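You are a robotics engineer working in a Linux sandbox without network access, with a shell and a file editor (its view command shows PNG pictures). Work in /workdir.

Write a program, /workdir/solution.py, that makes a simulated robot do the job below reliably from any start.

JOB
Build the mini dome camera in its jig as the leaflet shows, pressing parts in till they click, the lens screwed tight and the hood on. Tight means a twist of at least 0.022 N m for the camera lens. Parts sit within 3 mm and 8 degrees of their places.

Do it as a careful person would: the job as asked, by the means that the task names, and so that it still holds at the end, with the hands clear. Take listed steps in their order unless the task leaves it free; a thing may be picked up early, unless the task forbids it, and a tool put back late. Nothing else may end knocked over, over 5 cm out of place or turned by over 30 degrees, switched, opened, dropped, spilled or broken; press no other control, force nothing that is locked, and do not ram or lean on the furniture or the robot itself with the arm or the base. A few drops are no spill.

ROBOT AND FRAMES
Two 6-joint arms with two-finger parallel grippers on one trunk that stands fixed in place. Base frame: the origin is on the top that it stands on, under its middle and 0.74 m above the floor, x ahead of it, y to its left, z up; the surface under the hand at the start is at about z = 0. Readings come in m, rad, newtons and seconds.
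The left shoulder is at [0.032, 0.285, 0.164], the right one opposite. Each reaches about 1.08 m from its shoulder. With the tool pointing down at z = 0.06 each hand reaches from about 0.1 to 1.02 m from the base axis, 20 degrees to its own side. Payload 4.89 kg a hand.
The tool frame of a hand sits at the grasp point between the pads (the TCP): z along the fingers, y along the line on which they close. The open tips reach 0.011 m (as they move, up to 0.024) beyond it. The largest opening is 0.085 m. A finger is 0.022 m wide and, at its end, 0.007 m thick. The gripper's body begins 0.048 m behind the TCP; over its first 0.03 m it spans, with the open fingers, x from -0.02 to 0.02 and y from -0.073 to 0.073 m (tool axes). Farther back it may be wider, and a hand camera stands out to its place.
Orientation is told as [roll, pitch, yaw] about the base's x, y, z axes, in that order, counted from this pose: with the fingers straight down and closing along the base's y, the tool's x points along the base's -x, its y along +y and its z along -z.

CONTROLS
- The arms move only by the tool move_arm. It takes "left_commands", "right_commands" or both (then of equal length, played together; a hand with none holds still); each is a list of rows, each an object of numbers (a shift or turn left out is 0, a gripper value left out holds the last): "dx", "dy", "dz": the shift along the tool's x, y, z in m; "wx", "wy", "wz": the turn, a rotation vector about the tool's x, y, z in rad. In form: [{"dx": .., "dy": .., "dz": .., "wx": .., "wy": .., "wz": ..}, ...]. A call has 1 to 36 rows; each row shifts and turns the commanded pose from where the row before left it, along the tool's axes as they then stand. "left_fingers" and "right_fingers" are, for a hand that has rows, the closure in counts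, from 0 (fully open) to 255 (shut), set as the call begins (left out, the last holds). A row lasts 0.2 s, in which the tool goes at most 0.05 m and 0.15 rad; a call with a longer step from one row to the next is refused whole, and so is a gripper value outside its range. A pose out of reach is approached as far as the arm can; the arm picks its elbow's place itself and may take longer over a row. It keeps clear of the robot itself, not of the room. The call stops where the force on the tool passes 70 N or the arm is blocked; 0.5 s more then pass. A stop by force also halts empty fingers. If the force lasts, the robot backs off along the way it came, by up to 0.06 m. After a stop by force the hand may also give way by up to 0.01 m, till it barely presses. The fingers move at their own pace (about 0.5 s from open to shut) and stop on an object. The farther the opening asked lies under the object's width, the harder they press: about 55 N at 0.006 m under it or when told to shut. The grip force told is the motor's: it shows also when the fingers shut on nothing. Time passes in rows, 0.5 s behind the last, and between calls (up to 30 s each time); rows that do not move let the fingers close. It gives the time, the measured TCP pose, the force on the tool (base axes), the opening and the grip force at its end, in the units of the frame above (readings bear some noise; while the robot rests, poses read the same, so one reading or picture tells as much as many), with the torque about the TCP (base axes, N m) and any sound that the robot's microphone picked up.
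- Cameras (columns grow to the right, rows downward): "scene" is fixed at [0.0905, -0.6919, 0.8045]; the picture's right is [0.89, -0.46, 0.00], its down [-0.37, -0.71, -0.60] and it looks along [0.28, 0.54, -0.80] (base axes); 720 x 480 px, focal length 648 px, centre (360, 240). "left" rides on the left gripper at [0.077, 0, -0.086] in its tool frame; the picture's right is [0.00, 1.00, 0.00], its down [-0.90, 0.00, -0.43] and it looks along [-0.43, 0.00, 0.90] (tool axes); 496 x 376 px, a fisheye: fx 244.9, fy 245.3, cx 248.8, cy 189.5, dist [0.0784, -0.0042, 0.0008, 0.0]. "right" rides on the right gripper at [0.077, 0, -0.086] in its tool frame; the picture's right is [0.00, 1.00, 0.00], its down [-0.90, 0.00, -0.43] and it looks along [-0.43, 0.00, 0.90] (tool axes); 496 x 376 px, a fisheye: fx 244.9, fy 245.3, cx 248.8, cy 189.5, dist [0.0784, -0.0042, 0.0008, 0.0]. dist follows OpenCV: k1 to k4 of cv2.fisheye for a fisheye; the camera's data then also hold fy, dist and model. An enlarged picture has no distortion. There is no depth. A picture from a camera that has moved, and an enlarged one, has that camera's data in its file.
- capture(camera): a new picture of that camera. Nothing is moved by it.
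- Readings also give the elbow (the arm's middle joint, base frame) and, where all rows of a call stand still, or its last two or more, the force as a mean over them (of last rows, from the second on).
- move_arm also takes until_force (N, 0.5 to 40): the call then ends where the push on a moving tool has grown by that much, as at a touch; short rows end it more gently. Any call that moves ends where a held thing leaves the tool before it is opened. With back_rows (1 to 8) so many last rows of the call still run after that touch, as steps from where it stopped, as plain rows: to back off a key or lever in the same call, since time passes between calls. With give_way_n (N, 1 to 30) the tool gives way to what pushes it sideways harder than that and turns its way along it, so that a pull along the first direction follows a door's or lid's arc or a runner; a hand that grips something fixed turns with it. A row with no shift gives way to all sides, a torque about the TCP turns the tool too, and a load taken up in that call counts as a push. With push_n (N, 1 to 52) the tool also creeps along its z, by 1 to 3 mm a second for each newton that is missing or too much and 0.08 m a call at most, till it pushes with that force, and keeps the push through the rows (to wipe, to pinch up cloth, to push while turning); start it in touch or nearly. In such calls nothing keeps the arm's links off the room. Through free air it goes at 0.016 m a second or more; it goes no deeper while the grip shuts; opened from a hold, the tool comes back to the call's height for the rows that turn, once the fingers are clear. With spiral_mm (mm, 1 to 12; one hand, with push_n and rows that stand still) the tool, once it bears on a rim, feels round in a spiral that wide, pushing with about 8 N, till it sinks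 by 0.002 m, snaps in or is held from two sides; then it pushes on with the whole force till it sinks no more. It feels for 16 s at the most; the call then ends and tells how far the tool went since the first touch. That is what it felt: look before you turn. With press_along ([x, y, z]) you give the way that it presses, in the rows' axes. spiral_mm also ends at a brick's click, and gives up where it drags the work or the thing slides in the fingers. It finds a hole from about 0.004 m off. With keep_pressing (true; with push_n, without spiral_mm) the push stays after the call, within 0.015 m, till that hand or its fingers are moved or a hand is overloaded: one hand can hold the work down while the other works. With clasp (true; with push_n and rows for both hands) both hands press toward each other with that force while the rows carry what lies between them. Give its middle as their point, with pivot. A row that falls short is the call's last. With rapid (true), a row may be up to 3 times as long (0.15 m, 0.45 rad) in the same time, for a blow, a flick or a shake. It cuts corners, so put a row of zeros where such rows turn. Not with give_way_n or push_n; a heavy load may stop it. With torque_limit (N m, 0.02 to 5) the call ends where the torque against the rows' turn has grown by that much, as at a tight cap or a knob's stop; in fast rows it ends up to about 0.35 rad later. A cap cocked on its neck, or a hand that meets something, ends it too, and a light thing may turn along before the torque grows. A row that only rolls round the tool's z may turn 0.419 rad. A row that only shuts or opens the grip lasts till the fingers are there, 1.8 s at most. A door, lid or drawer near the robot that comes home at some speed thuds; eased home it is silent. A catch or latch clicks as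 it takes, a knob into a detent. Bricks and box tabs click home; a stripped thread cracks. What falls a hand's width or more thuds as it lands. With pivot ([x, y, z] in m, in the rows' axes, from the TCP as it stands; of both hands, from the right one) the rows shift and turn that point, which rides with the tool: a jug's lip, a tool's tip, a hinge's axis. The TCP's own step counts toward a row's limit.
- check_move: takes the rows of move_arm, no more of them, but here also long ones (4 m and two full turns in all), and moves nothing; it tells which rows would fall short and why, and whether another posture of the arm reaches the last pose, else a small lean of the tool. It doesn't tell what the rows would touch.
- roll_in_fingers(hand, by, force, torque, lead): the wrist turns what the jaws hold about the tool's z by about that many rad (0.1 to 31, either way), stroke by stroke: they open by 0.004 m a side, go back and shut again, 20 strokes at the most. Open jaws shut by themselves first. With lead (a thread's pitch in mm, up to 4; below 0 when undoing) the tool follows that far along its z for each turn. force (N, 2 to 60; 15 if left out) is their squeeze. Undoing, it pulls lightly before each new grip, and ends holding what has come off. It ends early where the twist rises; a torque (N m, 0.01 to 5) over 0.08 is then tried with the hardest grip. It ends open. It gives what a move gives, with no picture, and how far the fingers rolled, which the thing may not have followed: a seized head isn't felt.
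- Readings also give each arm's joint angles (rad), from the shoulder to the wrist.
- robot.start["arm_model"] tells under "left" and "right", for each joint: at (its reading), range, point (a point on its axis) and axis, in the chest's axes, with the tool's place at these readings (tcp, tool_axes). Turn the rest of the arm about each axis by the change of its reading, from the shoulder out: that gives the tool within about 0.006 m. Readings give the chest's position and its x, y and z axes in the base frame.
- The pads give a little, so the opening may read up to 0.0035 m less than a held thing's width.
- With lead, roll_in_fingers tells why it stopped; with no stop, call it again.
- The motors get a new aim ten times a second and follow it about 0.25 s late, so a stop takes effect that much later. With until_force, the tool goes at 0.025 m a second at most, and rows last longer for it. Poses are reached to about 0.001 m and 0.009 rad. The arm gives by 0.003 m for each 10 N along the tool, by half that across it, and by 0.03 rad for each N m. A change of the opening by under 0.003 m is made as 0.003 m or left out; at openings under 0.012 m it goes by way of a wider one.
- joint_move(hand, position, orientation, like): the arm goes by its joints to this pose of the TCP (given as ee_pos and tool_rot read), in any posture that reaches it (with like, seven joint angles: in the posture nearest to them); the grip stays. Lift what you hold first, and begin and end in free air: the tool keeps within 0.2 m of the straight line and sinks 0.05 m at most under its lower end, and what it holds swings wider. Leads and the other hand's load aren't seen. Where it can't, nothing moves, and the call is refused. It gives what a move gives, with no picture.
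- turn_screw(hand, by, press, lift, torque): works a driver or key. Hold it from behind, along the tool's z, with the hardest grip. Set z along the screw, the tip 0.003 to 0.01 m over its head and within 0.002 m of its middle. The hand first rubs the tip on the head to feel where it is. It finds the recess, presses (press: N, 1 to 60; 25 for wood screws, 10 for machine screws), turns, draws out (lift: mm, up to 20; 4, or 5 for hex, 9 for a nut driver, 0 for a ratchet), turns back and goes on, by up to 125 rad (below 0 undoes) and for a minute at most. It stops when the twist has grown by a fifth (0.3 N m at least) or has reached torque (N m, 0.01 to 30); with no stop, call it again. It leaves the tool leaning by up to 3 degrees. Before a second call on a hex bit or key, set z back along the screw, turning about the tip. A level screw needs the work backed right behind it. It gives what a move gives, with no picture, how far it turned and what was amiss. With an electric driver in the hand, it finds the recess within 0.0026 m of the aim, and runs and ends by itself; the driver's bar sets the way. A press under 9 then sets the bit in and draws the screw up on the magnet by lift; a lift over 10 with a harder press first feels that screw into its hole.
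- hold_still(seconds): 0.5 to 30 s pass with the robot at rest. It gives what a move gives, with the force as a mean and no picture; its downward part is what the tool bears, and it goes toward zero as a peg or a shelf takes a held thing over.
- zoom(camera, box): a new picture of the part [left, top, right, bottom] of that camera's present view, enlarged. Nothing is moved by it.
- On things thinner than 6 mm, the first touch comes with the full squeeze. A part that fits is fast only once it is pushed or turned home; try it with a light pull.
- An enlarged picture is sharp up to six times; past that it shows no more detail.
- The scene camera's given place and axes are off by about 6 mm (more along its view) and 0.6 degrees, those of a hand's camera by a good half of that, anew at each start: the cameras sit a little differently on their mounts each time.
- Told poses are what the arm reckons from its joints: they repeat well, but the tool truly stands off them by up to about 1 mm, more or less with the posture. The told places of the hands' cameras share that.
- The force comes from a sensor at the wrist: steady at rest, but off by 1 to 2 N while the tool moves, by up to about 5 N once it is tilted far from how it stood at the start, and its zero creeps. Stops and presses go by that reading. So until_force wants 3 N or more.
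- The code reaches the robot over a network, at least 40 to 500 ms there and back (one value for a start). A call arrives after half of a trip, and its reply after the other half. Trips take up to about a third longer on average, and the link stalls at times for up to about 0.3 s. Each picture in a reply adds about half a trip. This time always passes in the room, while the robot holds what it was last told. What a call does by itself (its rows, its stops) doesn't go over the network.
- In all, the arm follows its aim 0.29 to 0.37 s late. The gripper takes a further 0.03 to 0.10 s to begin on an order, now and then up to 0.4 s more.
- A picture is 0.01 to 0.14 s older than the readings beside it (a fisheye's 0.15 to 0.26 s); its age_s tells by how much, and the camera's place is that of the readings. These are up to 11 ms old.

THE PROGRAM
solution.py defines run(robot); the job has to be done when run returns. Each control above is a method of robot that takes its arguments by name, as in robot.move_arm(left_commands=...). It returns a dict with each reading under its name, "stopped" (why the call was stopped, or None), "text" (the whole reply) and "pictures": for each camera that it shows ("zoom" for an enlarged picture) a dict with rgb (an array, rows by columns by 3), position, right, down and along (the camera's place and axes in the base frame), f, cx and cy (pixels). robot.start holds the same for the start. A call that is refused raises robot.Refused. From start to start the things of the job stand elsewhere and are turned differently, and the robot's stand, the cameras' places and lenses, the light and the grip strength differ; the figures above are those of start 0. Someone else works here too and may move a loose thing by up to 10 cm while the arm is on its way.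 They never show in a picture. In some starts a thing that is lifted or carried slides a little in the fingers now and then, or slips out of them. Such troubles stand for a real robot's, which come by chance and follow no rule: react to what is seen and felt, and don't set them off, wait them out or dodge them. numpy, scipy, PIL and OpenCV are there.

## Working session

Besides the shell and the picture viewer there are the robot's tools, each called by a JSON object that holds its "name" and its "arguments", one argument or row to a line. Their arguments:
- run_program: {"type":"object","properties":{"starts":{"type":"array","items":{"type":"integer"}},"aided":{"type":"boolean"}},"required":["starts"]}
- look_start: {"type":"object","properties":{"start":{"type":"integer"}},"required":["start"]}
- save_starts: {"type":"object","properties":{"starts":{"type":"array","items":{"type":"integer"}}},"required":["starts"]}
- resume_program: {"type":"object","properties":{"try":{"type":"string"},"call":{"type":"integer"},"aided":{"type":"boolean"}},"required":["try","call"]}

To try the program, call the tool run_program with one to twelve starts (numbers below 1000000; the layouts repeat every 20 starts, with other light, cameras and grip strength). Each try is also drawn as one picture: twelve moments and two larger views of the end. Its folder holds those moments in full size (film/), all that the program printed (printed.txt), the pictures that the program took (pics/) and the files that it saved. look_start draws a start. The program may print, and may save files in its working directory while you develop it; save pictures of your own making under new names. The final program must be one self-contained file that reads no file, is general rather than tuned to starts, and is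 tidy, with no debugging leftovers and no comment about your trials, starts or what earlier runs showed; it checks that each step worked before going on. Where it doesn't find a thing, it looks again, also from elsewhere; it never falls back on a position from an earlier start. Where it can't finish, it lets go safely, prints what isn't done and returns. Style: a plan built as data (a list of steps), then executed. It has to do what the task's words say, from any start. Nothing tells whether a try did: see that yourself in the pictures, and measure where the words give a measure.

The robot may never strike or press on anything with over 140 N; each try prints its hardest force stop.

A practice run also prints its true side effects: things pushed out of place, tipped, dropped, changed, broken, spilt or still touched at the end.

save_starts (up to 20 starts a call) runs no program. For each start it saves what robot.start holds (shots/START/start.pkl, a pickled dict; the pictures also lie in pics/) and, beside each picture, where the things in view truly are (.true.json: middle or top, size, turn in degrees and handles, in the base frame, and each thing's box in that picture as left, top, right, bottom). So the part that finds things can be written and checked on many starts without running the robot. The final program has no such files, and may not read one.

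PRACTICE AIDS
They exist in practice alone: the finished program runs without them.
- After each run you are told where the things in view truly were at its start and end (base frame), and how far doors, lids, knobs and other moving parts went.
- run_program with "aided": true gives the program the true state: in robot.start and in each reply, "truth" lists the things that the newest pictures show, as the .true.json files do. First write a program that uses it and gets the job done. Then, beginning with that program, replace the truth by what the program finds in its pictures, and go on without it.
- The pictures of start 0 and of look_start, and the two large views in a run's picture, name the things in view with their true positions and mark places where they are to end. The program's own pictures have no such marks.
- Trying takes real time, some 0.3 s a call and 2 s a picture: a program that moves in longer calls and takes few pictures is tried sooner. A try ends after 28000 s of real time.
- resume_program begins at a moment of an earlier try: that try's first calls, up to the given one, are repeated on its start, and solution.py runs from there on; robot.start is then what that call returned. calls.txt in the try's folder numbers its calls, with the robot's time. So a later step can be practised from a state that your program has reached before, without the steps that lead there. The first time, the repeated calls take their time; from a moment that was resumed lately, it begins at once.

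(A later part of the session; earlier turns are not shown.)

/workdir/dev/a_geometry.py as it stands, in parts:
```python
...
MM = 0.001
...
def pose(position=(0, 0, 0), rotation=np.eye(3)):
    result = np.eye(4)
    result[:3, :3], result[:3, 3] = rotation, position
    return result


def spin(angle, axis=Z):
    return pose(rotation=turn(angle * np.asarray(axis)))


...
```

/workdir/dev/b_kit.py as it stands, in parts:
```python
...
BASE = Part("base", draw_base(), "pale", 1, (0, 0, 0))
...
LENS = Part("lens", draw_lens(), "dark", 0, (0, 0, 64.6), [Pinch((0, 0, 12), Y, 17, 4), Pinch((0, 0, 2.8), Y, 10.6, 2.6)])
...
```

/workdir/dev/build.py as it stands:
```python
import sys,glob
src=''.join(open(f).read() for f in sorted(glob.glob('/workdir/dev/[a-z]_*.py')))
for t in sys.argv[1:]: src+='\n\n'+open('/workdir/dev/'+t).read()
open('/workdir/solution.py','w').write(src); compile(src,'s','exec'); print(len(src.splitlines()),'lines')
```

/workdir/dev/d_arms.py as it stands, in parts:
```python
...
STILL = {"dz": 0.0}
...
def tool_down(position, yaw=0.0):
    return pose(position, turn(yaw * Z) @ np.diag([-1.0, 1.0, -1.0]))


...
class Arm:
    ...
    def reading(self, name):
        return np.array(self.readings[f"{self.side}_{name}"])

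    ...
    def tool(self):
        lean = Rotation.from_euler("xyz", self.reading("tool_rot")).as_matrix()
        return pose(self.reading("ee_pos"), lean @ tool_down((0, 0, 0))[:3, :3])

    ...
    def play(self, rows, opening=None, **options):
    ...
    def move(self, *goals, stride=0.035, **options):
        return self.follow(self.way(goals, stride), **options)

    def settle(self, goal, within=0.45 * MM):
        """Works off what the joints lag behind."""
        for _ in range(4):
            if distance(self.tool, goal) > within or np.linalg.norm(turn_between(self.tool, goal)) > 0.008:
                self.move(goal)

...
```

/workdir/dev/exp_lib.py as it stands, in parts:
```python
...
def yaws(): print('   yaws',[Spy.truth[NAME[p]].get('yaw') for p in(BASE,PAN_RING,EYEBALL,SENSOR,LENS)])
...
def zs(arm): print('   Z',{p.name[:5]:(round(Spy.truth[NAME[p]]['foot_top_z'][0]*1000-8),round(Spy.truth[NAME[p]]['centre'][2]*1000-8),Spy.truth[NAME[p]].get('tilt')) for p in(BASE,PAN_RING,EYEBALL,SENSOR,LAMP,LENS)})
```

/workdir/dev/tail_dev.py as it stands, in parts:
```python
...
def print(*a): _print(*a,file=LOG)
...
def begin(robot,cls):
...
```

{"name": "resume_program", "arguments": {
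  "try": "019_start5",
  "call": 468,
  "aided": true
}}

```text
start 5: the program ran to its end; ended at 1057 s after 27 calls; force stops 0; side effects: none; picture: runs/022_start5/film.png
truly, at the start (base frame, m): sealing ring middle [0.42, 0.215, 0.018], turned -90.0 degrees; infrared lamp ring middle [0.4, -0.25, 0.021], turned -90.0 degrees; dome liner middle [0.326, -0.35, 0.022], turned -78.0 degrees; round circuit board middle [0.42, 0.08, 0.025], turned -70.0 degrees; power module middle [0.52, 0.259, 0.003], turned -166.0 degrees; speaker middle [0.291, 0.076, 0.015], turned 6.0 degrees; microphone middle [0.313, 0.243, 0.012], turned -172.0 degrees; pan ring middle [0.305, -0.195, 0.024], turned -75.0 degrees; camera eyeball middle [0.484, -0.314, 0.022], turned 70.0 degrees; image sensor middle [0.49, -0.258, 0.017], turned -53.0 degrees; camera lens middle [0.493, 0.003, 0.016], turned 93.0 degrees; mini dome hood middle [0.446, -0.091, 0.047], turned 66.0 degrees; dome leaflet middle [0.629, -0.04, 0.133], turned -91.0 degrees; dome kit board middle [0.355, -0.07, 0.011], turned -90.0 degrees; mini dome base middle [0.302, -0.07, 0.024], turned -90.0 degrees; teal t-shirt middle [0.371, 0.614, 0.046], its own corners (two of the hem, then the upper outer ends) [[0.414, 0.712, 0.002], [0.395, 0.68, 0.001], [0.331, 0.71, 0.031], [0.346, 0.71, 0.004]], the middle of its top edge [0.35, 0.555, 0.079], 12% lying open
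truly, at the end (base frame, m): sealing ring middle [0.296, -0.069, 0.02], turned -171.0 degrees; infrared lamp ring middle [0.296, -0.069, 0.073], turned -60.0 degrees; dome liner middle [0.327, -0.35, 0.022], turned -78.0 degrees; round circuit board middle [0.296, -0.069, 0.029], turned -89.0 degrees; power module middle [0.297, -0.103, 0.032], turned 91.0 degrees; speaker middle [0.296, -0.037, 0.03], turned -33.0 degrees; microphone middle [0.319, -0.046, 0.031], turned -165.0 degrees; pan ring middle [0.296, -0.069, 0.05], turned -90.0 degrees; camera eyeball middle [0.296, -0.069, 0.054], turned 90.0 degrees; image sensor middle [0.296, -0.07, 0.073], turned -89.0 degrees; camera lens middle [0.296, -0.07, 0.083], turned -101.0 degrees; mini dome hood middle [0.447, -0.091, 0.047], turned 66.0 degrees; mini dome base middle [0.303, -0.069, 0.024], turned -89.0 degrees; dome kit board middle [0.356, -0.07, 0.011], turned -90.0 degrees; dome leaflet middle [0.629, -0.04, 0.133], turned -91.0 degrees
```

```bash
cd /workdir; sed "s/'base': (0, 16, 0), 'pan r': (26, 42, 0), 'eyeba': (32, 47, 0), //" runs/022_start5/log.txt | cut -c1-160 | awk '/^   Z/{printf "%s",$0; next}{print ""; printf "%s",$0}'
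```

```text
  #328 1017s move r 3 {} p[296.0, -69.9, 116.8] F[-0.4, -1.0, -0.3] Tz-0.02 w25.7 g0 
  #329 1018s move r 1 {'fingers': 228} p[295.9, -70.0, 116.8] F[-0.2, -0.8, -0.5] Tz-0.01 w9.6 g0 
  #330 1019s move r 6 {'until_force': 3} p[296.1, -69.9, 114.2] F[-0.3, -1.0, 0.4] Tz-0.02 w9.6 g0 || stopped in row 4 (right hand): touch   Z {'image': (55, 64, 0), 'lamp ': (61, 64, 0), 'lens': (66, 74, 0)}
  #331 1022s move r 8 {'push_n': 25} p[297.0, -68.9, 113.5] F[-9.2, -6.1, 37.4] Tz-0.05 w10.3 g13 || heard: pop   Z {'base': (0, 15, 0), 'pan r': (26, 42, 0), 'eyeba': (32, 46, 0), 'image': (55, 63, 0), 'lamp ': (61, 64, 0), 'lens': (66, 74, 0)}
  #332 1023s move r 3 {} p[296.8, -69.3, 116.4] F[0.8, -0.1, 2.7] Tz-0.02 w3.1 g6 || heard: snap | stopped in row 2 (right hand): the held thing left the tool;    Z {'base': (0, 16, 0), 'pan r': (26, 42, 0), 'eyeba': (32, 46, 0), 'image': (55, 66, 13), 'lamp ': (61, 66, 10), 'lens': (66, 76, 13)}
  #333 1024s move r 1 {'fingers': 180} p[296.3, -70.3, 115.3] F[0.1, -0.5, 0.1] Tz-0.01 w24.7 g0 
  #334 1026s move r 5 {} p[295.8, -69.1, 104.2] F[-0.2, -0.7, 0.0] Tz0.0 w24.7 g0 
  #335 1027s move r 3 {} p[296.3, -69.5, 104.2] F[-0.4, -1.0, 0.4] Tz0.0 w24.7 g0 
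  #336 1029s move r 3 {'fingers': 211} p[296.3, -69.5, 104.2] F[-0.4, -1.0, 0.5] Tz-0.01 w16.8 g16    Z {'base': (0, 16, 0), 'pan r': (26, 42, 0), 'eyeba': (32, 46, 0), 'image': (56, 65, 0), 'lamp ': (62, 65, 0), 'lens': (67, 75, 0)}
PULL
  #337 1031s move r 4 {} p[296.3, -69.5, 104.2] F[-0.6, -0.9, 0.2] Tz0.0 w16.8 g17    Z {'base': (0, 16, 0), 'pan r': (26, 42, 0), 'eyeba': (32, 46, 0), 'image': (56, 65, 0), 'lamp ': (62, 65, 0), 'lens': (67, 75, 0)}
  #338 1032s move r 4 {} p[296.2, -69.7, 105.2] F[-0.4, -0.9, 0.2] Tz-0.01 w16.8 g17    Z {'base': (0, 16, 0), 'pan r': (26, 42, 0), 'eyeba': (32, 46, 0), 'image': (57, 66, 0), 'lamp ': (63, 66, 0), 'lens': (68, 76, 0)}
  #339 1034s move r 4 {} p[296.2, -69.7, 105.1] F[-0.5, -1.1, 0.4] Tz-0.02 w16.8 g17    Z {'base': (0, 16, 0), 'pan r': (26, 42, 0), 'eyeba': (32, 46, 0), 'image': (57, 66, 0), 'lamp ': (63, 66, 0), 'lens': (68, 76, 0)}
  #340 1035s move r 4 {} p[296.3, -69.5, 106.0] F[-0.3, -1.2, -0.1] Tz0.0 w16.8 g17    Z {'base': (0, 16, 0), 'pan r': (26, 42, 0), 'eyeba': (32, 46, 0), 'image': (58, 67, 0), 'lamp ': (64, 67, 0), 'lens': (69, 77, 0)}
  #341 1037s move r 3 {'fingers': 180} p[296.2, -69.5, 105.9] F[-0.1, -0.5, 0.3] Tz0.0 w24.7 g0    Z {'base': (0, 16, 0), 'pan r': (26, 42, 0), 'eyeba': (32, 46, 0), 'image': (56, 65, 0), 'lamp ': (62, 65, 0), 'lens': (67, 75, 0)}
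  #342 1038s move r 3 {} p[296.3, -69.7, 120.0] F[-0.6, -0.7, -0.1] Tz-0.02 w24.7 g0 
  #343 1039s move r 1 {'fingers': 228} p[296.3, -69.7, 120.0] F[-0.5, -0.5, -0.1] Tz-0.03 w10.1 g0 
  #344 1041s move r 8 {'until_force': 3} p[296.3, -69.5, 115.5] F[-0.8, -0.7, 0.9] Tz0.0 w10.1 g0 || stopped in row 5 (right hand): touch   Z {'base': (0, 16, 0), 'pan r': (26, 42, 0), 'eyeba': (32, 46, 0), 'image': (56, 65, 0), 'lamp ': (62, 65, 0), 'lens': (67, 75, 0)}
  #345 1043s move r 8 {'push_n': 25} p[296.5, -69.6, 113.8] F[-4.0, -3.6, 24.5] Tz-0.02 w4.1 g7    Z {'base': (0, 15, 0), 'pan r': (26, 41, 0), 'eyeba': (32, 46, 0), 'image': (55, 63, 0), 'lamp ': (61, 64, 0), 'lens': (66, 74, 0)}
  #346 1044s move r 3 {} p[296.0, -69.6, 114.2] F[-0.5, -0.7, 1.0] Tz-0.01 w7.9 g0 || stopped in row 2 (right hand): the held thing left the tool; the commanded   Z {'base': (0, 16, 0), 'pan r': (26, 42, 0), 'eyeba': (32, 46, 0), 'image': (55, 63, 0), 'lamp ': (61, 64, 0), 'lens': (66, 74, 0)}
  #347 1046s move r 1 {'fingers': 180} p[296.0, -69.6, 114.2] F[-0.2, -0.7, -0.1] Tz0.0 w25.2 g0 
  #348 1047s move r 5 {} p[296.1, -69.7, 104.4] F[-0.2, -0.9, 0.2] Tz0.01 w25.2 g0 
  #349 1049s move r 3 {'fingers': 211} p[296.0, -69.7, 104.4] F[-0.3, -1.0, 0.6] Tz0.01 w16.8 g17    Z {'base': (0, 16, 0), 'pan r': (26, 42, 0), 'eyeba': (32, 46, 0), 'image': (55, 63, 0), 'lamp ': (61, 64, 0), 'lens': (66, 74, 0)}
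PULL
  #350 1051s move r 4 {} p[296.0, -69.7, 104.4] F[0.1, -0.9, 0.7] Tz0.02 w16.8 g17    Z {'base': (0, 16, 0), 'pan r': (26, 42, 0), 'eyeba': (32, 46, 0), 'image': (55, 63, 0), 'lamp ': (61, 64, 0), 'lens': (66, 74, 0)}
  #351 1052s move r 4 {} p[295.9, -69.8, 105.8] F[-0.4, -1.0, 1.2] Tz0.01 w16.8 g17    Z {'base': (0, 16, 0), 'pan r': (26, 42, 0), 'eyeba': (32, 46, 0), 'image': (56, 65, 0), 'lamp ': (62, 65, 0), 'lens': (67, 75, 0)}
  #352 1054s move r 4 {} p[295.9, -69.8, 105.8] F[-0.3, -1.2, 1.2] Tz0.01 w16.8 g17    Z {'base': (0, 16, 0), 'pan r': (26, 42, 0), 'eyeba': (32, 46, 0), 'image': (56, 65, 0), 'lamp ': (62, 65, 0), 'lens': (67, 75, 0)}
  #353 1055s move r 4 {} p[295.9, -69.8, 105.8] F[-0.2, -0.9, 0.7] Tz0.01 w16.8 g18    Z {'base': (0, 16, 0), 'pan r': (26, 42, 0), 'eyeba': (32, 46, 0), 'image': (56, 65, 0), 'lamp ': (62, 65, 0), 'lens': (67, 75, 0)}
  #354 1057s move r 3 {'fingers': 180} p[295.9, -69.8, 105.8] F[-0.8, -0.9, 0.0] Tz0.01 w24.7 g0    Z {'base': (0, 16, 0), 'pan r': (26, 42, 0), 'eyeba': (32, 46, 0), 'image': (56, 65, 0), 'lamp ': (62, 65, 0), 'lens': (67, 75, 0)}
```

```bash
cd /workdir/dev; cat > exp.py <<'E'
def run(robot):
    h=begin(robot,Hands); arm=next(a for a in h.arms if a.part); seat=h.bench.places[BASE]@LENS.seat; arm.part=None
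    t0=tool_down([0.296,-0.0696,0],arm.reading('tool_rot')[2]); top=seat[2,3]+(15.6+2.5)*MM
    def at(z,yaw=0): return pose([*t0[:2,3],z],t0[:3,:3])@spin(yaw)
    def grip(o): arm.move(at(top+0.0244-0.010),stride=0.004); arm.settle(at(top+0.0244-0.010)); arm.play([STILL]*3,o); zs(arm)
    def pull():
        grip(0.012); print('PULL'); z0=arm.tool[2,3]
        for k in range(14):
            r=arm.play([{'dz':-0.0006}]+[STILL]*3)
            if 'heard' in r['text'] or arm.tool[2,3]>z0+0.002: break
        zs(arm); arm.play([STILL]*3,0.025); zs(arm)
    def press(n):
        grip(0.0); print('PRESS')
        arm.play([STILL]*10,push_n=n); zs(arm)
        arm.play([STILL]*3,0.025); zs(arm)
    pull(); press(20); pull(); press(40); pull()
E
python3 build.py tail_dev.py exp_lib.py exp.py; grep -c . ../runs/021_start5/calls.txt; tail -1 ../runs/021_start5/calls.txt | cut -c1-100
```

```text
1469 lines
532
532 1406.7 s move_arm
```

{"name": "resume_program", "arguments": {
  "try": "021_start5",
  "call": 532,
  "aided": true
}}

```text
start 5: the program ran to its end; ended at 1479 s after 45 calls; force stops 0; side effects: none; picture: runs/023_start5/film.png
truly, at the start (base frame, m): sealing ring middle [0.42, 0.215, 0.018], turned -90.0 degrees; infrared lamp ring middle [0.4, -0.25, 0.021], turned -90.0 degrees; dome liner middle [0.326, -0.35, 0.022], turned -78.0 degrees; round circuit board middle [0.42, 0.08, 0.025], turned -70.0 degrees; power module middle [0.52, 0.259, 0.003], turned -166.0 degrees; speaker middle [0.291, 0.076, 0.015], turned 6.0 degrees; microphone middle [0.313, 0.243, 0.012], turned -172.0 degrees; pan ring middle [0.305, -0.195, 0.024], turned -75.0 degrees; camera eyeball middle [0.484, -0.314, 0.022], turned 70.0 degrees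; image sensor middle [0.49, -0.258, 0.017], turned -53.0 degrees; camera lens middle [0.493, 0.003, 0.016], turned 93.0 degrees; mini dome hood middle [0.446, -0.091, 0.047], turned 66.0 degrees; dome leaflet middle [0.629, -0.04, 0.133], turned -91.0 degrees; dome kit board middle [0.355, -0.07, 0.011], turned -90.0 degrees; mini dome base middle [0.302, -0.07, 0.024], turned -90.0 degrees; teal t-shirt middle [0.371, 0.614, 0.046], its own corners (two of the hem, then the upper outer ends) [[0.414, 0.712, 0.002], [0.395, 0.68, 0.001], [0.331, 0.71, 0.031], [0.346, 0.71, 0.004]], the middle of its top edge [0.35, 0.555, 0.079], 12% lying open
truly, at the end (base frame, m): sealing ring middle [0.296, -0.07, 0.02], turned -172.0 degrees; infrared lamp ring middle [0.296, -0.07, 0.072], turned -61.0 degrees; dome liner middle [0.327, -0.349, 0.022], turned -78.0 degrees; round circuit board middle [0.296, -0.07, 0.029], turned -90.0 degrees; power module middle [0.296, -0.104, 0.032], turned 90.0 degrees; speaker middle [0.296, -0.037, 0.03], turned -34.0 degrees; microphone middle [0.32, -0.046, 0.031], turned -166.0 degrees; pan ring middle [0.296, -0.07, 0.05], turned -91.0 degrees; camera eyeball middle [0.296, -0.07, 0.055], turned 89.0 degrees; image sensor middle [0.296, -0.069, 0.072], turned -90.0 degrees; camera lens middle [0.296, -0.069, 0.083], turned -80.0 degrees; mini dome hood middle [0.447, -0.09, 0.047], turned 66.0 degrees; mini dome base middle [0.303, -0.07, 0.024], turned -90.0 degrees; dome kit board middle [0.356, -0.069, 0.011], turned -90.0 degrees; dome leaflet middle [0.629, -0.04, 0.133], turned -91.0 degrees
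```

```bash
cd /workdir; sed "s/'base': (0, 16, 0), 'pan r': (26, 42, 0), 'eyeba': (32, 47, 0), //" runs/023_start5/log.txt | cut -c1-160 | awk '/^   Z/{printf "%s",$0; next}{print ""; printf "%s",$0}'
```

```text
  #328 1408s move r 3 {} p[295.4, -69.2, 102.6] F[-0.7, -1.0, 0.6] Tz-0.03 w25.7 g0 
  #329 1410s move r 3 {} p[296.1, -69.7, 104.7] F[-1.0, -0.5, 0.4] Tz-0.05 w25.7 g0 
  #330 1411s move r 3 {'fingers': 219} p[295.9, -69.6, 104.8] F[-0.6, -1.1, 0.0] Tz-0.04 w16.8 g22    Z {'image': (55, 64, 0), 'lamp ': (61, 64, 0), 'lens': (67, 75, 0)}
PULL
  #331 1414s move r 4 {} p[295.9, -69.8, 106.1] F[-0.4, -0.6, 0.0] Tz-0.03 w16.8 g22 
  #332 1415s move r 4 {} p[295.9, -69.8, 106.2] F[-0.7, -1.0, -0.3] Tz-0.03 w16.8 g21 
  #333 1417s move r 4 {} p[296.1, -69.2, 106.9] F[0.0, -0.7, -3.1] Tz-0.04 w16.8 g21    Z {'base': (2, 18, 0), 'pan r': (28, 44, 0), 'eyeba': (34, 49, 0), 'image': (57, 66, 0), 'lamp ': (63, 66, 0), 'lens': (69, 77, 0)}
  #334 1419s move r 3 {'fingers': 180} p[296.1, -69.2, 106.8] F[-0.1, -0.7, 0.1] Tz-0.06 w24.7 g0    Z {'image': (55, 64, 0), 'lamp ': (61, 64, 0), 'lens': (67, 75, 0)}
  #335 1421s move r 3 {} p[296.1, -69.2, 105.8] F[-0.6, -1.2, 0.0] Tz-0.05 w24.7 g0 
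  #336 1422s move r 3 {} p[295.5, -70.1, 104.7] F[-0.2, -0.4, 0.1] Tz-0.04 w24.7 g0 
  #337 1423s move r 3 {} p[296.9, -70.0, 104.6] F[-0.4, -0.8, 0.3] Tz-0.04 w24.7 g0 
  #338 1425s move r 3 {} p[296.0, -69.2, 105.8] F[-0.6, -0.8, -0.4] Tz-0.04 w24.7 g0 
  #339 1426s move r 3 {} p[296.0, -69.4, 104.5] F[-0.3, -1.0, 0.5] Tz-0.04 w24.7 g0 
  #340 1428s move r 3 {'fingers': 255} p[295.9, -69.6, 104.6] F[-0.1, -0.8, 0.4] Tz-0.03 w16.8 g44    Z {'image': (55, 64, 0), 'lamp ': (61, 64, 0), 'lens': (67, 75, 0)}
PRESS
  #341 1430s move r 10 {'push_n': 20} p[296.2, -69.4, 104.4] F[-4.6, -4.0, 22.1] Tz-0.04 w16.8 g45    Z {'base': (0, 15, 0), 'pan r': (26, 42, 0), 'eyeba': (32, 47, 0), 'image': (55, 64, 0), 'lamp ': (61, 64, 0), 'lens': (67, 75, 0)}
  #342 1433s move r 3 {'fingers': 180} p[296.1, -69.5, 104.6] F[-0.8, -0.2, 0.0] Tz-0.03 w25.7 g0    Z {'image': (55, 64, 0), 'lamp ': (61, 64, 0), 'lens': (67, 75, 0)}
  #343 1434s move r 3 {} p[295.8, -70.0, 98.6] F[-0.4, 0.0, 2.7] Tz-0.01 w25.7 g0 
  #344 1435s move r 3 {} p[295.8, -70.2, 103.5] F[-0.6, -1.1, -0.4] Tz-0.06 w25.7 g0 
  #345 1437s move r 3 {} p[295.9, -68.8, 105.3] F[-0.6, -1.0, -0.4] Tz-0.04 w25.7 g0 
  #346 1438s move r 3 {} p[296.7, -69.6, 105.1] F[-0.7, -0.9, -0.1] Tz-0.03 w25.7 g0 
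  #347 1440s move r 3 {} p[295.0, -69.7, 104.9] F[-1.0, -1.2, -0.1] Tz-0.02 w25.7 g0 
  #348 1441s move r 3 {'fingers': 219} p[295.5, -69.9, 104.9] F[0.0, -1.2, 0.0] Tz-0.01 w16.8 g21    Z {'image': (55, 64, 0), 'lamp ': (61, 64, 0), 'lens': (67, 75, 1)}
PULL
  #349 1443s move r 4 {} p[295.5, -69.9, 104.9] F[-0.3, -1.3, 0.2] Tz-0.01 w16.8 g21 
  #350 1444s move r 4 {} p[295.4, -69.9, 105.1] F[-1.2, -1.2, -1.9] Tz0.0 w16.8 g21 
  #351 1446s move r 4 {} p[295.5, -70.2, 106.3] F[-0.8, -1.0, -2.3] Tz-0.02 w16.8 g21 
  #352 1447s move r 4 {} p[295.5, -70.2, 106.3] F[-0.3, -0.9, -2.1] Tz-0.03 w16.8 g21 
  #353 1449s move r 4 {} p[295.7, -70.1, 107.4] F[-0.5, -0.9, -2.3] Tz-0.03 w16.8 g21    Z {'base': (2, 18, 1), 'pan r': (28, 44, 1), 'eyeba': (34, 49, 1), 'image': (58, 66, 1), 'lamp ': (63, 67, 1), 'lens': (70, 78, 1)}
  #354 1450s move r 3 {'fingers': 180} p[295.3, -69.9, 108.3] F[-0.4, -0.9, -0.1] Tz-0.03 w24.7 g0    Z {'image': (55, 64, 0), 'lamp ': (61, 64, 0), 'lens': (67, 75, 0)}
  #355 1452s move r 3 {} p[296.1, -69.2, 104.6] F[-0.4, -0.8, 0.0] Tz-0.04 w24.7 g0 
  #356 1453s move r 3 {} p[296.0, -69.2, 104.6] F[-0.3, -0.6, 0.3] Tz-0.04 w24.7 g0 
  #357 1454s move r 3 {} p[296.3, -70.7, 105.9] F[-1.0, -0.9, -0.1] Tz-0.03 w24.7 g0 
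  #358 1456s move r 3 {} p[296.0, -69.4, 104.7] F[0.0, -1.1, -0.3] Tz-0.03 w24.7 g0 
  #359 1457s move r 3 {'fingers': 255} p[296.2, -69.5, 104.8] F[1.1, -1.9, 0.2] Tz-0.04 w16.8 g44    Z {'image': (55, 64, 0), 'lamp ': (61, 64, 0), 'lens': (67, 75, 0)}
PRESS
  #360 1460s move r 10 {'push_n': 40} p[296.8, -68.2, 99.2] F[-3.3, -6.5, 35.6] Tz-0.03 w16.3 g43 || heard: pop   Z {'base': (0, 15, 0), 'pan r': (26, 42, 0), 'eyeba': (32, 46, 0), 'image': (55, 63, 0), 'lamp ': (61, 64, 0), 'lens': (67, 75, 0)}
  #361 1462s move r 3 {'fingers': 180} p[296.7, -68.2, 99.4] F[-0.6, -0.6, -0.3] Tz-0.02 w25.2 g0 || heard: snap   Z {'image': (55, 64, 0), 'lamp ': (61, 64, 0), 'lens': (67, 75, 0)}
  #362 1464s move r 4 {} p[297.1, -68.7, 98.3] F[0.3, 3.1, 16.7] Tz-0.02 w25.7 g1 
  #363 1465s move r 3 {} p[293.8, -71.5, 98.6] F[-0.3, -1.0, 0.4] Tz-0.03 w25.2 g0 
  #364 1467s move r 3 {} p[296.1, -69.5, 105.2] F[-0.4, -1.2, -0.1] Tz-0.06 w25.2 g0 
  #365 1468s move r 3 {'fingers': 219} p[296.2, -69.5, 105.3] F[-0.2, -1.0, -0.2] Tz-0.04 w16.8 g22    Z {'image': (55, 64, 0), 'lamp ': (61, 64, 0), 'lens': (67, 75, 0)}
PULL
  #366 1470s move r 4 {} p[296.2, -69.5, 105.3] F[0.0, -0.9, -0.3] Tz-0.05 w16.8 g21 
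  #367 1471s move r 4 {} p[296.1, -69.5, 105.4] F[-0.1, -1.0, -3.0] Tz-0.05 w16.8 g21 
  #368 1473s move r 4 {} p[296.1, -69.5, 105.4] F[-0.2, -1.1, -3.0] Tz-0.05 w16.8 g21 
  #369 1474s move r 4 {} p[296.1, -69.4, 106.7] F[-0.3, -0.9, -2.4] Tz-0.06 w16.8 g21 
  #370 1476s move r 4 {} p[296.1, -69.5, 106.7] F[-0.3, -0.9, -2.8] Tz-0.06 w16.8 g21 
  #371 1478s move r 4 {} p[296.0, -69.9, 107.8] F[-0.6, -1.4, -3.2] Tz-0.06 w16.8 g21    Z {'base': (2, 18, 0), 'pan r': (28, 44, 0), 'eyeba': (34, 49, 0), 'image': (57, 66, 0), 'lamp ': (63, 66, 0), 'lens': (69, 77, 0)}
  #372 1479s move r 3 {'fingers': 180} p[295.9, -69.6, 108.3] F[-0.7, -0.9, 0.3] Tz-0.06 w24.7 g0    Z {'image': (55, 64, 0), 'lamp ': (61, 64, 0), 'lens': (67, 75, 0)}
```

```bash
cd /workdir/dev
sed -i 's/    pull(); press(20); pull(); press(40); pull()/    press(12); pull(); press(22); pull(); press(32); pull(); press(45); pull()/; s/top=seat\[2,3\]+(15.6+2.5)\*MM/top=seat[2,3]+(15.6+2.2)*MM/' exp.py
python3 - <<'E'
s=open('exp.py').read()
s=s.replace("def grip(o): arm.move(at(top+0.0244-0.010),stride=0.004); arm.settle(at(top+0.0244-0.010));","def grip(o): arm.play([{'dz':-0.004}]*2); arm.move(at(top+0.0244-0.003)); arm.move(at(top+0.0244-0.008),stride=0.002);")
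s=s.replace("r=arm.play([{'dz':-0.0006}]+[STILL]*3)","r=arm.play([{'dz':-0.0012}]+[STILL]*3)")
open('exp.py','w').write(s)
E
python3 build.py tail_dev.py exp_lib.py exp.py; tail -1 ../runs/022_start5/calls.txt | cut -c1-100; sed -n 825,850p ../runs/011_start5/log.txt | cut -c1-200 | grep -v "^left\|^right\|^chest"
```

```text
1469 lines
495 1056.9 s move_arm
heard: snap
   held off [0.6 0.6 0.8] [ 0.1 -0.2  0.2]
  #278 660s move r 10 {'push_n': 48, 'press_along': [-0.024, 0.002, 1.0]} p[296.8, -69.2, 93.1] F[-10.0, -7.3, 47.9] w14.4 g35 || clock: 660.4
```

{"name": "resume_program", "arguments": {
  "try": "022_start5",
  "call": 495,
  "aided": true
}}

```text
start 5: the program ran to its end; ended at 1146 s after 54 calls; force stops 0; side effects: none; picture: runs/024_start5/film.png
truly, at the start (base frame, m): sealing ring middle [0.42, 0.215, 0.018], turned -90.0 degrees; infrared lamp ring middle [0.4, -0.25, 0.021], turned -90.0 degrees; dome liner middle [0.326, -0.35, 0.022], turned -78.0 degrees; round circuit board middle [0.42, 0.08, 0.025], turned -70.0 degrees; power module middle [0.52, 0.259, 0.003], turned -166.0 degrees; speaker middle [0.291, 0.076, 0.015], turned 6.0 degrees; microphone middle [0.313, 0.243, 0.012], turned -172.0 degrees; pan ring middle [0.305, -0.195, 0.024], turned -75.0 degrees; camera eyeball middle [0.484, -0.314, 0.022], turned 70.0 degrees; image sensor middle [0.49, -0.258, 0.017], turned -53.0 degrees; camera lens middle [0.493, 0.003, 0.016], turned 93.0 degrees; mini dome hood middle [0.446, -0.091, 0.047], turned 66.0 degrees; dome leaflet middle [0.629, -0.04, 0.133], turned -91.0 degrees; dome kit board middle [0.355, -0.07, 0.011], turned -90.0 degrees; mini dome base middle [0.302, -0.07, 0.024],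 turned -90.0 degrees; teal t-shirt middle [0.371, 0.614, 0.046], its own corners (two of the hem, then the upper outer ends) [[0.414, 0.712, 0.002], [0.395, 0.68, 0.001], [0.331, 0.71, 0.031], [0.346, 0.71, 0.004]], the middle of its top edge [0.35, 0.555, 0.079], 12% lying open
truly, at the end (base frame, m): sealing ring middle [0.297, -0.07, 0.02], turned -171.0 degrees; infrared lamp ring middle [0.297, -0.069, 0.073], turned -58.0 degrees; dome liner middle [0.327, -0.35, 0.022], turned -78.0 degrees; round circuit board middle [0.296, -0.069, 0.029], turned -89.0 degrees; power module middle [0.297, -0.103, 0.032], turned 91.0 degrees; speaker middle [0.296, -0.037, 0.03], turned -33.0 degrees; microphone middle [0.319, -0.046, 0.031], turned -164.0 degrees; pan ring middle [0.296, -0.069, 0.05], turned -90.0 degrees; camera eyeball middle [0.296, -0.069, 0.054], turned 90.0 degrees; image sensor middle [0.297, -0.069, 0.073], turned -89.0 degrees; camera lens middle [0.297, -0.069, 0.083], turned -101.0 degrees; mini dome hood middle [0.447, -0.091, 0.047], turned 66.0 degrees; mini dome base middle [0.303, -0.069, 0.024], turned -89.0 degrees; dome kit board middle [0.356, -0.07, 0.011], turned -90.0 degrees; dome leaflet middle [0.629, -0.04, 0.133], turned -91.0 degrees
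```

```bash
cd /workdir; sed "s/'base': (0, 16, 0), 'pan r': (26, 42, 0), 'eyeba': (32, 4[67], 0), //" runs/024_start5/log.txt | cut -c1-160 | awk '/^   Z/{printf "%s",$0; next}{print ""; printf "%s",$0}' | grep -v "{} p.*w2[45].*g0 $"
```

```text
  #331 1063s move r 3 {'fingers': 255} p[295.8, -70.0, 107.1] F[-0.4, -0.7, 0.8] Tz0.0 w16.8 g44    Z {'image': (56, 65, 0), 'lamp ': (62, 65, 0), 'lens': (67, 75, 0)}
PRESS
  #332 1066s move r 10 {'push_n': 12} p[296.2, -69.3, 105.9] F[-3.4, -2.9, 13.9] Tz0.01 w16.8 g44    Z {'base': (0, 15, 0), 'pan r': (26, 41, 0), 'eyeba': (32, 46, 0), 'image': (55, 63, 0), 'lamp ': (61, 64, 0), 'lens': (66, 74, 0)}
  #333 1068s move r 3 {'fingers': 180} p[296.2, -69.4, 106.0] F[-0.5, -0.3, 0.0] Tz0.0 w25.7 g0    Z {'image': (55, 63, 0), 'lamp ': (61, 64, 0), 'lens': (66, 74, 0)}
  #337 1074s move r 3 {'fingers': 219} p[296.0, -70.2, 107.5] F[-0.1, -0.5, 3.4] Tz-0.02 w16.8 g21    Z {'image': (56, 65, 2), 'lamp ': (61, 65, 2), 'lens': (67, 75, 2)}
PULL
  #338 1075s move r 4 {} p[296.0, -70.3, 107.6] F[0.0, -0.3, 0.6] Tz-0.01 w16.8 g21 
  #339 1077s move r 4 {} p[295.8, -70.2, 109.2] F[0.4, -0.5, 0.1] Tz-0.01 w16.8 g22 
  #340 1078s move r 4 {} p[295.8, -70.3, 110.0] F[-0.2, -0.5, 0.2] Tz-0.02 w16.8 g21    Z {'image': (58, 67, 2), 'lamp ': (64, 67, 2), 'lens': (69, 78, 2)}
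  #341 1080s move r 3 {'fingers': 180} p[295.8, -70.3, 109.9] F[0.2, -0.7, 0.5] Tz-0.04 w24.7 g0    Z {'image': (56, 65, 0), 'lamp ': (62, 65, 0), 'lens': (67, 75, 0)}
  #345 1086s move r 3 {'fingers': 255} p[296.3, -69.8, 107.0] F[-0.6, -1.1, 0.4] Tz0.0 w16.8 g44    Z {'image': (56, 65, 0), 'lamp ': (62, 65, 0), 'lens': (67, 75, 0)}
PRESS
  #346 1089s move r 10 {'push_n': 22} p[296.6, -69.2, 105.1] F[-7.5, -6.0, 33.2] Tz0.01 w16.8 g44    Z {'base': (0, 15, 0), 'pan r': (26, 41, 0), 'eyeba': (32, 46, 0), 'image': (55, 63, 0), 'lamp ': (61, 64, 0), 'lens': (65, 74, 0)}
  #347 1091s move r 3 {'fingers': 180} p[296.6, -69.2, 105.6] F[-0.1, -1.0, 0.5] Tz-0.02 w25.7 g0    Z {'image': (55, 63, 0), 'lamp ': (61, 64, 0), 'lens': (66, 74, 0)}
  #351 1097s move r 3 {'fingers': 219} p[296.6, -70.3, 107.4] F[-0.1, -0.7, 0.9] Tz0.0 w16.8 g21    Z {'image': (55, 63, 0), 'lamp ': (61, 64, 0), 'lens': (66, 74, 0)}
PULL
  #352 1098s move r 4 {} p[296.3, -70.0, 108.3] F[-0.1, -0.5, 0.9] Tz-0.01 w16.8 g22 
  #353 1100s move r 4 {} p[296.8, -70.2, 109.5] F[-0.3, -0.7, 0.0] Tz-0.01 w16.8 g21    Z {'image': (57, 66, 0), 'lamp ': (63, 66, 0), 'lens': (68, 76, 0)}
  #354 1102s move r 3 {'fingers': 180} p[296.8, -70.2, 109.4] F[-0.4, -0.5, 0.2] Tz-0.01 w24.7 g0    Z {'image': (56, 65, 0), 'lamp ': (62, 65, 0), 'lens': (67, 75, 0)}
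  #358 1107s move r 3 {'fingers': 255} p[296.1, -69.1, 106.7] F[-0.5, -1.0, 0.2] Tz-0.02 w16.8 g44    Z {'image': (56, 65, 0), 'lamp ': (62, 65, 0), 'lens': (67, 75, 0)}
PRESS
  #359 1110s move r 10 {'push_n': 32} p[296.4, -68.9, 104.8] F[-5.4, -4.0, 29.6] Tz-0.03 w16.8 g44    Z {'base': (0, 15, 0), 'pan r': (26, 41, 0), 'eyeba': (32, 46, 0), 'image': (55, 63, 0), 'lamp ': (61, 64, 0), 'lens': (66, 74, 0)}
  #360 1112s move r 3 {'fingers': 180} p[296.3, -69.0, 105.1] F[-0.7, -0.5, 0.2] Tz0.0 w25.7 g0    Z {'image': (55, 63, 0), 'lamp ': (61, 64, 0), 'lens': (66, 74, 0)}
  #364 1118s move r 3 {'fingers': 219} p[297.1, -69.6, 106.8] F[-0.1, -0.4, -0.1] Tz0.0 w16.8 g21    Z {'image': (55, 63, 0), 'lamp ': (61, 64, 0), 'lens': (66, 74, 0)}
PULL
  #365 1120s move r 4 {} p[296.9, -69.5, 108.0] F[-1.1, -0.6, 0.3] Tz-0.03 w16.8 g21 
  #366 1122s move r 4 {} p[296.9, -69.6, 108.8] F[-0.3, -0.4, -0.6] Tz-0.01 w16.8 g21 
  #367 1123s move r 4 {} p[296.8, -69.3, 110.0] F[-0.7, -0.3, -0.3] Tz-0.01 w16.8 g21    Z {'image': (58, 67, 0), 'lamp ': (64, 67, 0), 'lens': (69, 77, 0)}
  #368 1125s move r 3 {'fingers': 180} p[296.8, -69.4, 109.9] F[-0.8, -0.3, -0.3] Tz-0.01 w24.7 g0    Z {'image': (56, 65, 0), 'lamp ': (62, 65, 0), 'lens': (67, 75, 0)}
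  #372 1130s move r 3 {'fingers': 255} p[295.6, -69.8, 107.2] F[-0.4, -1.0, 0.6] Tz-0.03 w16.8 g44    Z {'image': (56, 65, 1), 'lamp ': (62, 65, 1), 'lens': (67, 75, 1)}
PRESS
  #373 1133s move r 10 {'push_n': 45} p[296.4, -69.1, 99.0] F[-8.3, -6.4, 42.9] Tz-0.04 w16.8 g44    Z {'base': (0, 15, 0), 'pan r': (26, 41, 0), 'eyeba': (32, 46, 0), 'image': (55, 63, 0), 'lamp ': (61, 64, 0), 'lens': (66, 74, 0)}
  #374 1136s move r 3 {'fingers': 180} p[296.4, -69.2, 99.4] F[-0.5, -1.1, 0.3] Tz-0.01 w25.2 g0    Z {'image': (55, 63, 0), 'lamp ': (61, 64, 0), 'lens': (66, 74, 0)}
  #375 1137s move r 2 {} p[296.8, -69.1, 97.9] F[-2.4, -0.8, 18.6] Tz-0.02 w25.7 g3 
  #378 1141s move r 3 {'fingers': 219} p[296.5, -69.1, 106.5] F[-0.7, -0.5, 0.2] Tz-0.03 w16.8 g21    Z {'image': (55, 63, 0), 'lamp ': (61, 64, 0), 'lens': (66, 74, 0)}
PULL
  #379 1143s move r 4 {} p[296.6, -69.3, 107.9] F[-0.5, -0.3, 0.3] Tz-0.02 w16.8 g21 
  #380 1144s move r 4 {} p[296.5, -69.1, 108.8] F[-0.5, -0.7, -0.5] Tz-0.02 w16.8 g22    Z {'image': (57, 66, 0), 'lamp ': (63, 66, 0), 'lens': (68, 76, 0)}
  #381 1146s move r 3 {'fingers': 180} p[296.5, -69.1, 108.8] F[-0.2, -0.8, -0.3] Tz-0.02 w24.7 g0    Z {'image': (56, 65, 0), 'lamp ': (62, 65, 0), 'lens': (67, 75, 0)}
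```

```bash
cd /workdir/dev; python3 - <<'E'
s=open('exp.py').read()
s=s[:s.index("    press(12); pull()")]+'''    def turn_(a):
        grip(0.012); arm.play([{'wz':0.1*np.sign(a)}]*int(abs(a)*10)+[STILL]*2,push_n=8); yaws(); arm.play([STILL]*3,0.025); zs(arm)
    turn_(-2); press(20); pull(); turn_(-3); turn_(-3); press(20); pull()
'''
open('exp.py','w').write(s)
E
python3 build.py tail_dev.py exp_lib.py exp.py; tail -1 ../runs/024_start5/calls.txt | cut -c1-100
```

```text
1471 lines
549 1145.8 s move_arm
```

{"name": "resume_program", "arguments": {
  "try": "022_start5",
  "call": 495,
  "aided": true
}}

```text
start 5: the program ran to its end; ended at 1155 s after 44 calls; force stops 0; side effects: none; picture: runs/025_start5/film.png
truly, at the start (base frame, m): sealing ring middle [0.42, 0.215, 0.018], turned -90.0 degrees; infrared lamp ring middle [0.4, -0.25, 0.021], turned -90.0 degrees; dome liner middle [0.326, -0.35, 0.022], turned -78.0 degrees; round circuit board middle [0.42, 0.08, 0.025], turned -70.0 degrees; power module middle [0.52, 0.259, 0.003], turned -166.0 degrees; speaker middle [0.291, 0.076, 0.015], turned 6.0 degrees; microphone middle [0.313, 0.243, 0.012], turned -172.0 degrees; pan ring middle [0.305, -0.195, 0.024], turned -75.0 degrees; camera eyeball middle [0.484, -0.314, 0.022], turned 70.0 degrees; image sensor middle [0.49, -0.258, 0.017], turned -53.0 degrees; camera lens middle [0.493, 0.003, 0.016], turned 93.0 degrees; mini dome hood middle [0.446, -0.091, 0.047], turned 66.0 degrees; dome leaflet middle [0.629, -0.04, 0.133], turned -91.0 degrees; dome kit board middle [0.355, -0.07, 0.011], turned -90.0 degrees; mini dome base middle [0.302, -0.07, 0.024], turned -90.0 degrees; teal t-shirt middle [0.371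, 0.614, 0.046], its own corners (two of the hem, then the upper outer ends) [[0.414, 0.712, 0.002], [0.395, 0.68, 0.001], [0.331, 0.71, 0.031], [0.346, 0.71, 0.004]], the middle of its top edge [0.35, 0.555, 0.079], 12% lying open
truly, at the end (base frame, m): sealing ring middle [0.297, -0.07, 0.02], turned -171.0 degrees; infrared lamp ring middle [0.296, -0.07, 0.073], turned -60.0 degrees; dome liner middle [0.327, -0.35, 0.022], turned -78.0 degrees; round circuit board middle [0.296, -0.069, 0.029], turned -89.0 degrees; power module middle [0.297, -0.103, 0.032], turned 91.0 degrees; speaker middle [0.296, -0.037, 0.03], turned -33.0 degrees; microphone middle [0.319, -0.046, 0.031], turned -164.0 degrees; pan ring middle [0.296, -0.069, 0.05], turned -90.0 degrees; camera eyeball middle [0.296, -0.069, 0.054], turned 90.0 degrees; image sensor middle [0.297, -0.069, 0.073], turned -90.0 degrees; camera lens middle [0.297, -0.069, 0.084], turned -5.0 degrees; mini dome hood middle [0.447, -0.091, 0.047], turned 66.0 degrees; mini dome base middle [0.303, -0.069, 0.024], turned -89.0 degrees; dome kit board middle [0.356, -0.07, 0.011], turned -90.0 degrees; dome leaflet middle [0.629, -0.04, 0.133], turned -91.0 degrees
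```

```bash
cd /workdir; sed "s/'base': (0, 16, 0), 'pan r': (26, 42, 0), 'eyeba': (32, 4[67], 0), //" runs/025_start5/log.txt | cut -c1-160 | awk '/^   [Zy]/{printf "%s",$0; next}{print ""; printf "%s",$0}' | grep -v "{} p.*w2[45].*g0 $" | grep -v "fingers': 2[15]"
```

```text
  #332 1068s move r 22 {'push_n': 8} p[296.2, -69.6, 107.0] F[-0.8, -0.6, 7.8] Tz-0.02 w16.8 g21    yaws [-89.0, -90.0, 90.0, -89.0, 14.0]
  #333 1070s move r 3 {'fingers': 180} p[296.2, -69.6, 107.2] F[-0.3, -0.9, 0.3] Tz-0.01 w24.7 g0    Z {'image': (56, 65, 0), 'lamp ': (62, 65, 0), 'lens': (67, 75, 0)}
PRESS
  #338 1082s move r 10 {'push_n': 20} p[296.5, -69.4, 105.9] F[-4.2, -4.2, 19.4] Tz0.0 w16.8 g44    Z {'base': (0, 15, 0), 'pan r': (26, 41, 0), 'eyeba': (32, 46, 0), 'image': (55, 63, 0), 'lamp ': (61, 64, 0), 'lens': (66, 74, 0)}
  #339 1084s move r 3 {'fingers': 180} p[296.4, -69.5, 106.0] F[-0.4, -0.9, 0.1] Tz0.0 w25.7 g0    Z {'image': (55, 63, 0), 'lamp ': (61, 64, 0), 'lens': (66, 74, 0)}
PULL
  #344 1092s move r 4 {} p[295.6, -69.6, 108.1] F[-0.3, -0.6, 0.1] Tz-0.01 w16.8 g21 
  #345 1093s move r 4 {} p[295.5, -69.5, 109.0] F[-0.5, -0.5, 0.0] Tz0.0 w16.8 g21    Z {'image': (57, 66, 1), 'lamp ': (63, 66, 1), 'lens': (69, 77, 1)}
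  #346 1095s move r 3 {'fingers': 180} p[295.5, -69.5, 109.0] F[-0.5, -0.9, 0.0] Tz0.0 w24.7 g0    Z {'image': (56, 65, 0), 'lamp ': (62, 65, 0), 'lens': (67, 75, 0)}
  #351 1108s move r 32 {'push_n': 8} p[296.1, -68.9, 107.2] F[-1.1, -2.2, 8.3] Tz0.0 w16.8 g22    yaws [-89.0, -90.0, 90.0, -89.0, -175.0]
  #352 1110s move r 3 {'fingers': 180} p[296.0, -69.0, 107.4] F[-0.4, -1.3, 0.3] Tz0.0 w24.7 g0    Z {'image': (56, 65, 0), 'lamp ': (62, 65, 0), 'lens': (68, 76, 0)}
  #357 1127s move r 32 {'push_n': 8} p[296.7, -69.0, 107.1] F[-1.8, -1.7, 8.1] Tz-0.02 w16.8 g21    yaws [-89.0, -90.0, 90.0, -89.0, -4.0]
  #358 1130s move r 3 {'fingers': 180} p[296.6, -69.1, 107.3] F[-0.3, -0.4, 0.2] Tz-0.02 w24.7 g0    Z {'image': (56, 65, 0), 'lamp ': (62, 65, 0), 'lens': (68, 76, 0)}
PRESS
  #363 1142s move r 10 {'push_n': 20} p[296.7, -69.4, 105.6] F[-2.4, -1.8, 21.1] Tz-0.02 w16.8 g44    Z {'base': (0, 15, 0), 'pan r': (26, 41, 0), 'eyeba': (32, 46, 0), 'image': (55, 63, 0), 'lamp ': (61, 64, 0), 'lens': (66, 74, 0)}
  #364 1145s move r 3 {'fingers': 180} p[296.6, -69.4, 106.0] F[-0.2, -0.7, 0.2] Tz-0.03 w25.2 g0    Z {'image': (55, 63, 0), 'lamp ': (61, 64, 0), 'lens': (67, 75, 0)}
PULL
  #369 1152s move r 4 {} p[295.7, -68.4, 108.3] F[-0.4, -1.2, 0.9] Tz-0.03 w16.8 g21 
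  #370 1154s move r 4 {} p[295.9, -68.7, 109.5] F[-0.4, -0.5, -0.1] Tz-0.02 w16.8 g20    Z {'image': (57, 66, 0), 'lamp ': (63, 66, 0), 'lens': (69, 77, 0)}
  #371 1155s move r 3 {'fingers': 180} p[295.9, -68.7, 109.4] F[-0.6, -0.9, 0.1] Tz-0.02 w25.7 g0    Z {'image': (56, 65, 0), 'lamp ': (62, 65, 0), 'lens': (68, 76, 0)}
```

```bash
cd /workdir; grep -n "push_n\|heard\|held off\|truth\|until_force': [45]\|seen off" runs/011_start5/log.txt | sed "s/, 'press_along': \[[^]]*\]//; s/|| clock.*//" | cut -c1-150 | tail -62
```

```text
342:   seen off microphone [-0.1 -0.3  0.9] [-1.4  1.  -0.4] 0.72
343:   truth microphone [24.  23.1 24. ] z [17. 31.] yaw -165.0 tilt 0
367:   held off [ 0.  -0.   8.4] [ 0.1 -0.2 -0.3]
368:  #155 392s move l 7 {'until_force': 5} p[293.7, -36.0, 57.1] F[0.0, -0.4, 1.6] w12.0 g26 
391:   held off [-0.  -0.1  1.6] [0.  0.2 0.1]
392:  #156 395s move l 10 {'push_n': 25} p[294.7, -36.4, 51.9] F[-2.2, 4.5, 24.2] w11.5 g26 
414:heard: snap
415:   held off [ 1.1  0.4 -3.6] [ 0.  -0.1 -0. ]
416:  #157 398s move l 10 {'push_n': 48} p[294.9, -36.8, 51.4] F[-6.0, 9.6, 47.9] w11.5 g26 
438:   held off [ 1.5  0.2 -4.1] [-0.1 -0.1 -0.1]
445:   seen off speaker [ 1.1  1.3 -0. ] [ 4.3 -0.9 -0.8] 0.59
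446:   truth speaker [ 1.  33.1 23. ] z [17. 30.] yaw -33.0 tilt 0
486:   held off [-0.3  0.3 10.2] [ 0.3 -0.1 -0. ]
487:  #195 486s move r 8 {'until_force': 5} p[294.2, -104.0, 58.1] F[0.4, -0.4, 2.5] w6.0 g43 
510:   held off [-0.   0.3  1. ] [-0.1  0.2 -0. ]
511:  #196 489s move r 10 {'push_n': 25} p[294.9, -104.0, 56.2] F[-0.3, -3.9, 24.6] w6.0 g42 
533:heard: snap
534:   held off [ 0.6  0.4 -0.9] [-0.   0.3 -0. ]
535:  #197 492s move r 10 {'push_n': 48} p[295.0, -103.9, 55.4] F[-6.0, -8.5, 46.9] w6.0 g42 
557:heard: snap
558:   held off [ 1.   0.4 -1.6] [-0.1 -0.3 -0. ]
565:   seen off power module [ 0.9  0.  -0.9] [-0.6  0.2  0.6] 0.82
566:   truth power module [  1.  -33.9  24. ] z [16. 33.] yaw 91.0 tilt 0
590:   held off [-1.4 -0.1 10. ] [0.3 0.4 0.4]
591:  #222 539s move r 8 {'until_force': 5} p[295.7, -69.9, 67.3] F[0.1, -0.8, 1.0] w46.1 g34 
614:   held off [0.6 0.1 1.1] [-0.  -0.  -0.1]
615:  #223 542s move r 10 {'push_n': 25} p[296.2, -69.6, 66.9] F[-3.5, -3.4, 24.6] w46.1 g34 
637:   held off [1.1 0.5 0.7] [ 0.1 -0.1 -0.1]
638:  #224 545s move r 10 {'push_n': 48} p[296.8, -69.6, 61.4] F[-6.1, -9.3, 48.9] w46.1 g35 
660:heard: snap
661:   held off [ 1.8  0.6 -4.8] [ 0.3 -0.3 -0. ]
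668:   seen off pan ring [ 0.9  0.2 -0.1] [-0.1 -0.1 -0.2] 0.68
669:   truth pan ring [ 1.   0.1 42. ] z [26. 57.] yaw -90.0 tilt 0
693:   held off [ 0.3 -0.2 13.3] [-0.  -0.1  0.1]
694:  #249 601s move r 10 {'until_force': 5} p[295.1, -69.2, 76.2] F[-0.1, -1.2, 0.8] w37.9 g26 
717:   held off [-0.5 -0.6  1.1] [-0.  -0.1  0.1]
718:  #250 604s move r 10 {'push_n': 25} p[295.5, -69.5, 75.1] F[-3.2, -7.3, 25.0] w37.9 g26 
740:heard: snap
741:   held off [-1.  -0.3  0. ] [ 0.1 -0.   0.1]
742:  #251 606s move r 10 {'push_n': 48} p[295.5, -68.1, 62.7] F[-8.0, -5.8, 49.0] w37.7 g26 
764:   held off [ -1.   -1.7 -12.4] [-0.  -0.   0.1]
771:   seen off eyeball [-0.3 -0.2  0.3] [ 0.4 -0.2 -0.3] 0.68
772:   truth eyeball [ 1.   1.1 47. ] z [32. 61.] yaw 90.0 tilt 0
796:   held off [ 0.1 -0.2 12.3] [-0.2  0.2  0.2]
797:  #276 655s move r 9 {'until_force': 5} p[295.7, -69.7, 98.4] F[0.1, -0.4, 1.1] w14.4 g35 
818:   held off [0.1 0.3 2.1] [ 0.1 -0.1  0.2]
819:  #277 658s move r 10 {'push_n': 25} p[296.2, -69.4, 97.1] F[-5.2, -5.6, 25.1] w14.4 g34 
841:heard: snap
842:   held off [0.6 0.6 0.8] [ 0.1 -0.2  0.2]
843:  #278 660s move r 10 {'push_n': 48} p[296.8, -69.2, 93.1] F[-10.0, -7.3, 47.9] w14.4 g35 
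865:   held off [ 1.6  0.8 -3.2] [ 0.1 -0.8  0.2]
872:   seen off image sensor [0.6 0.6 1.3] [ 0.5 -0.2  0.1] 0.77
873:   truth image sensor [ 1.   1.1 64. ] z [55. 72.] yaw -89.0 tilt 0
893:   held off [-0.2  0.2 14.8] [ 0.  -0.1  0.1]
894:  #299 722s move r 10 {'until_force': 5} p[293.1, -68.6, 96.2] F[-0.1, -0.7, 0.9] w28.3 g20 
915:   held off [0.4 0.4 0.7] [-0.1 -0.1  0.1]
916:  #300 725s move r 10 {'push_n': 25} p[293.3, -68.2, 95.7] F[-5.7, -4.2, 24.6] w28.3 g20 
938:   held off [0.7 0.3 0.2] [-0.7 -0.1 -0. ]
939:  #301 728s move r 10 {'push_n': 48} p[293.5, -68.3, 95.6] F[-8.3, -5.8, 45.3] w28.8 g20 
961:   held off [0.9 0.2 0.1] [-0.6 -0.3 -0. ]
968:   seen off lamp ring [0.6 0.5 0.2] [-0.1  0.2  0.3] 0.79
969:   truth lamp ring [ 0.   1.1 64. ] z [61. 67.] yaw -60.0 tilt 0
```

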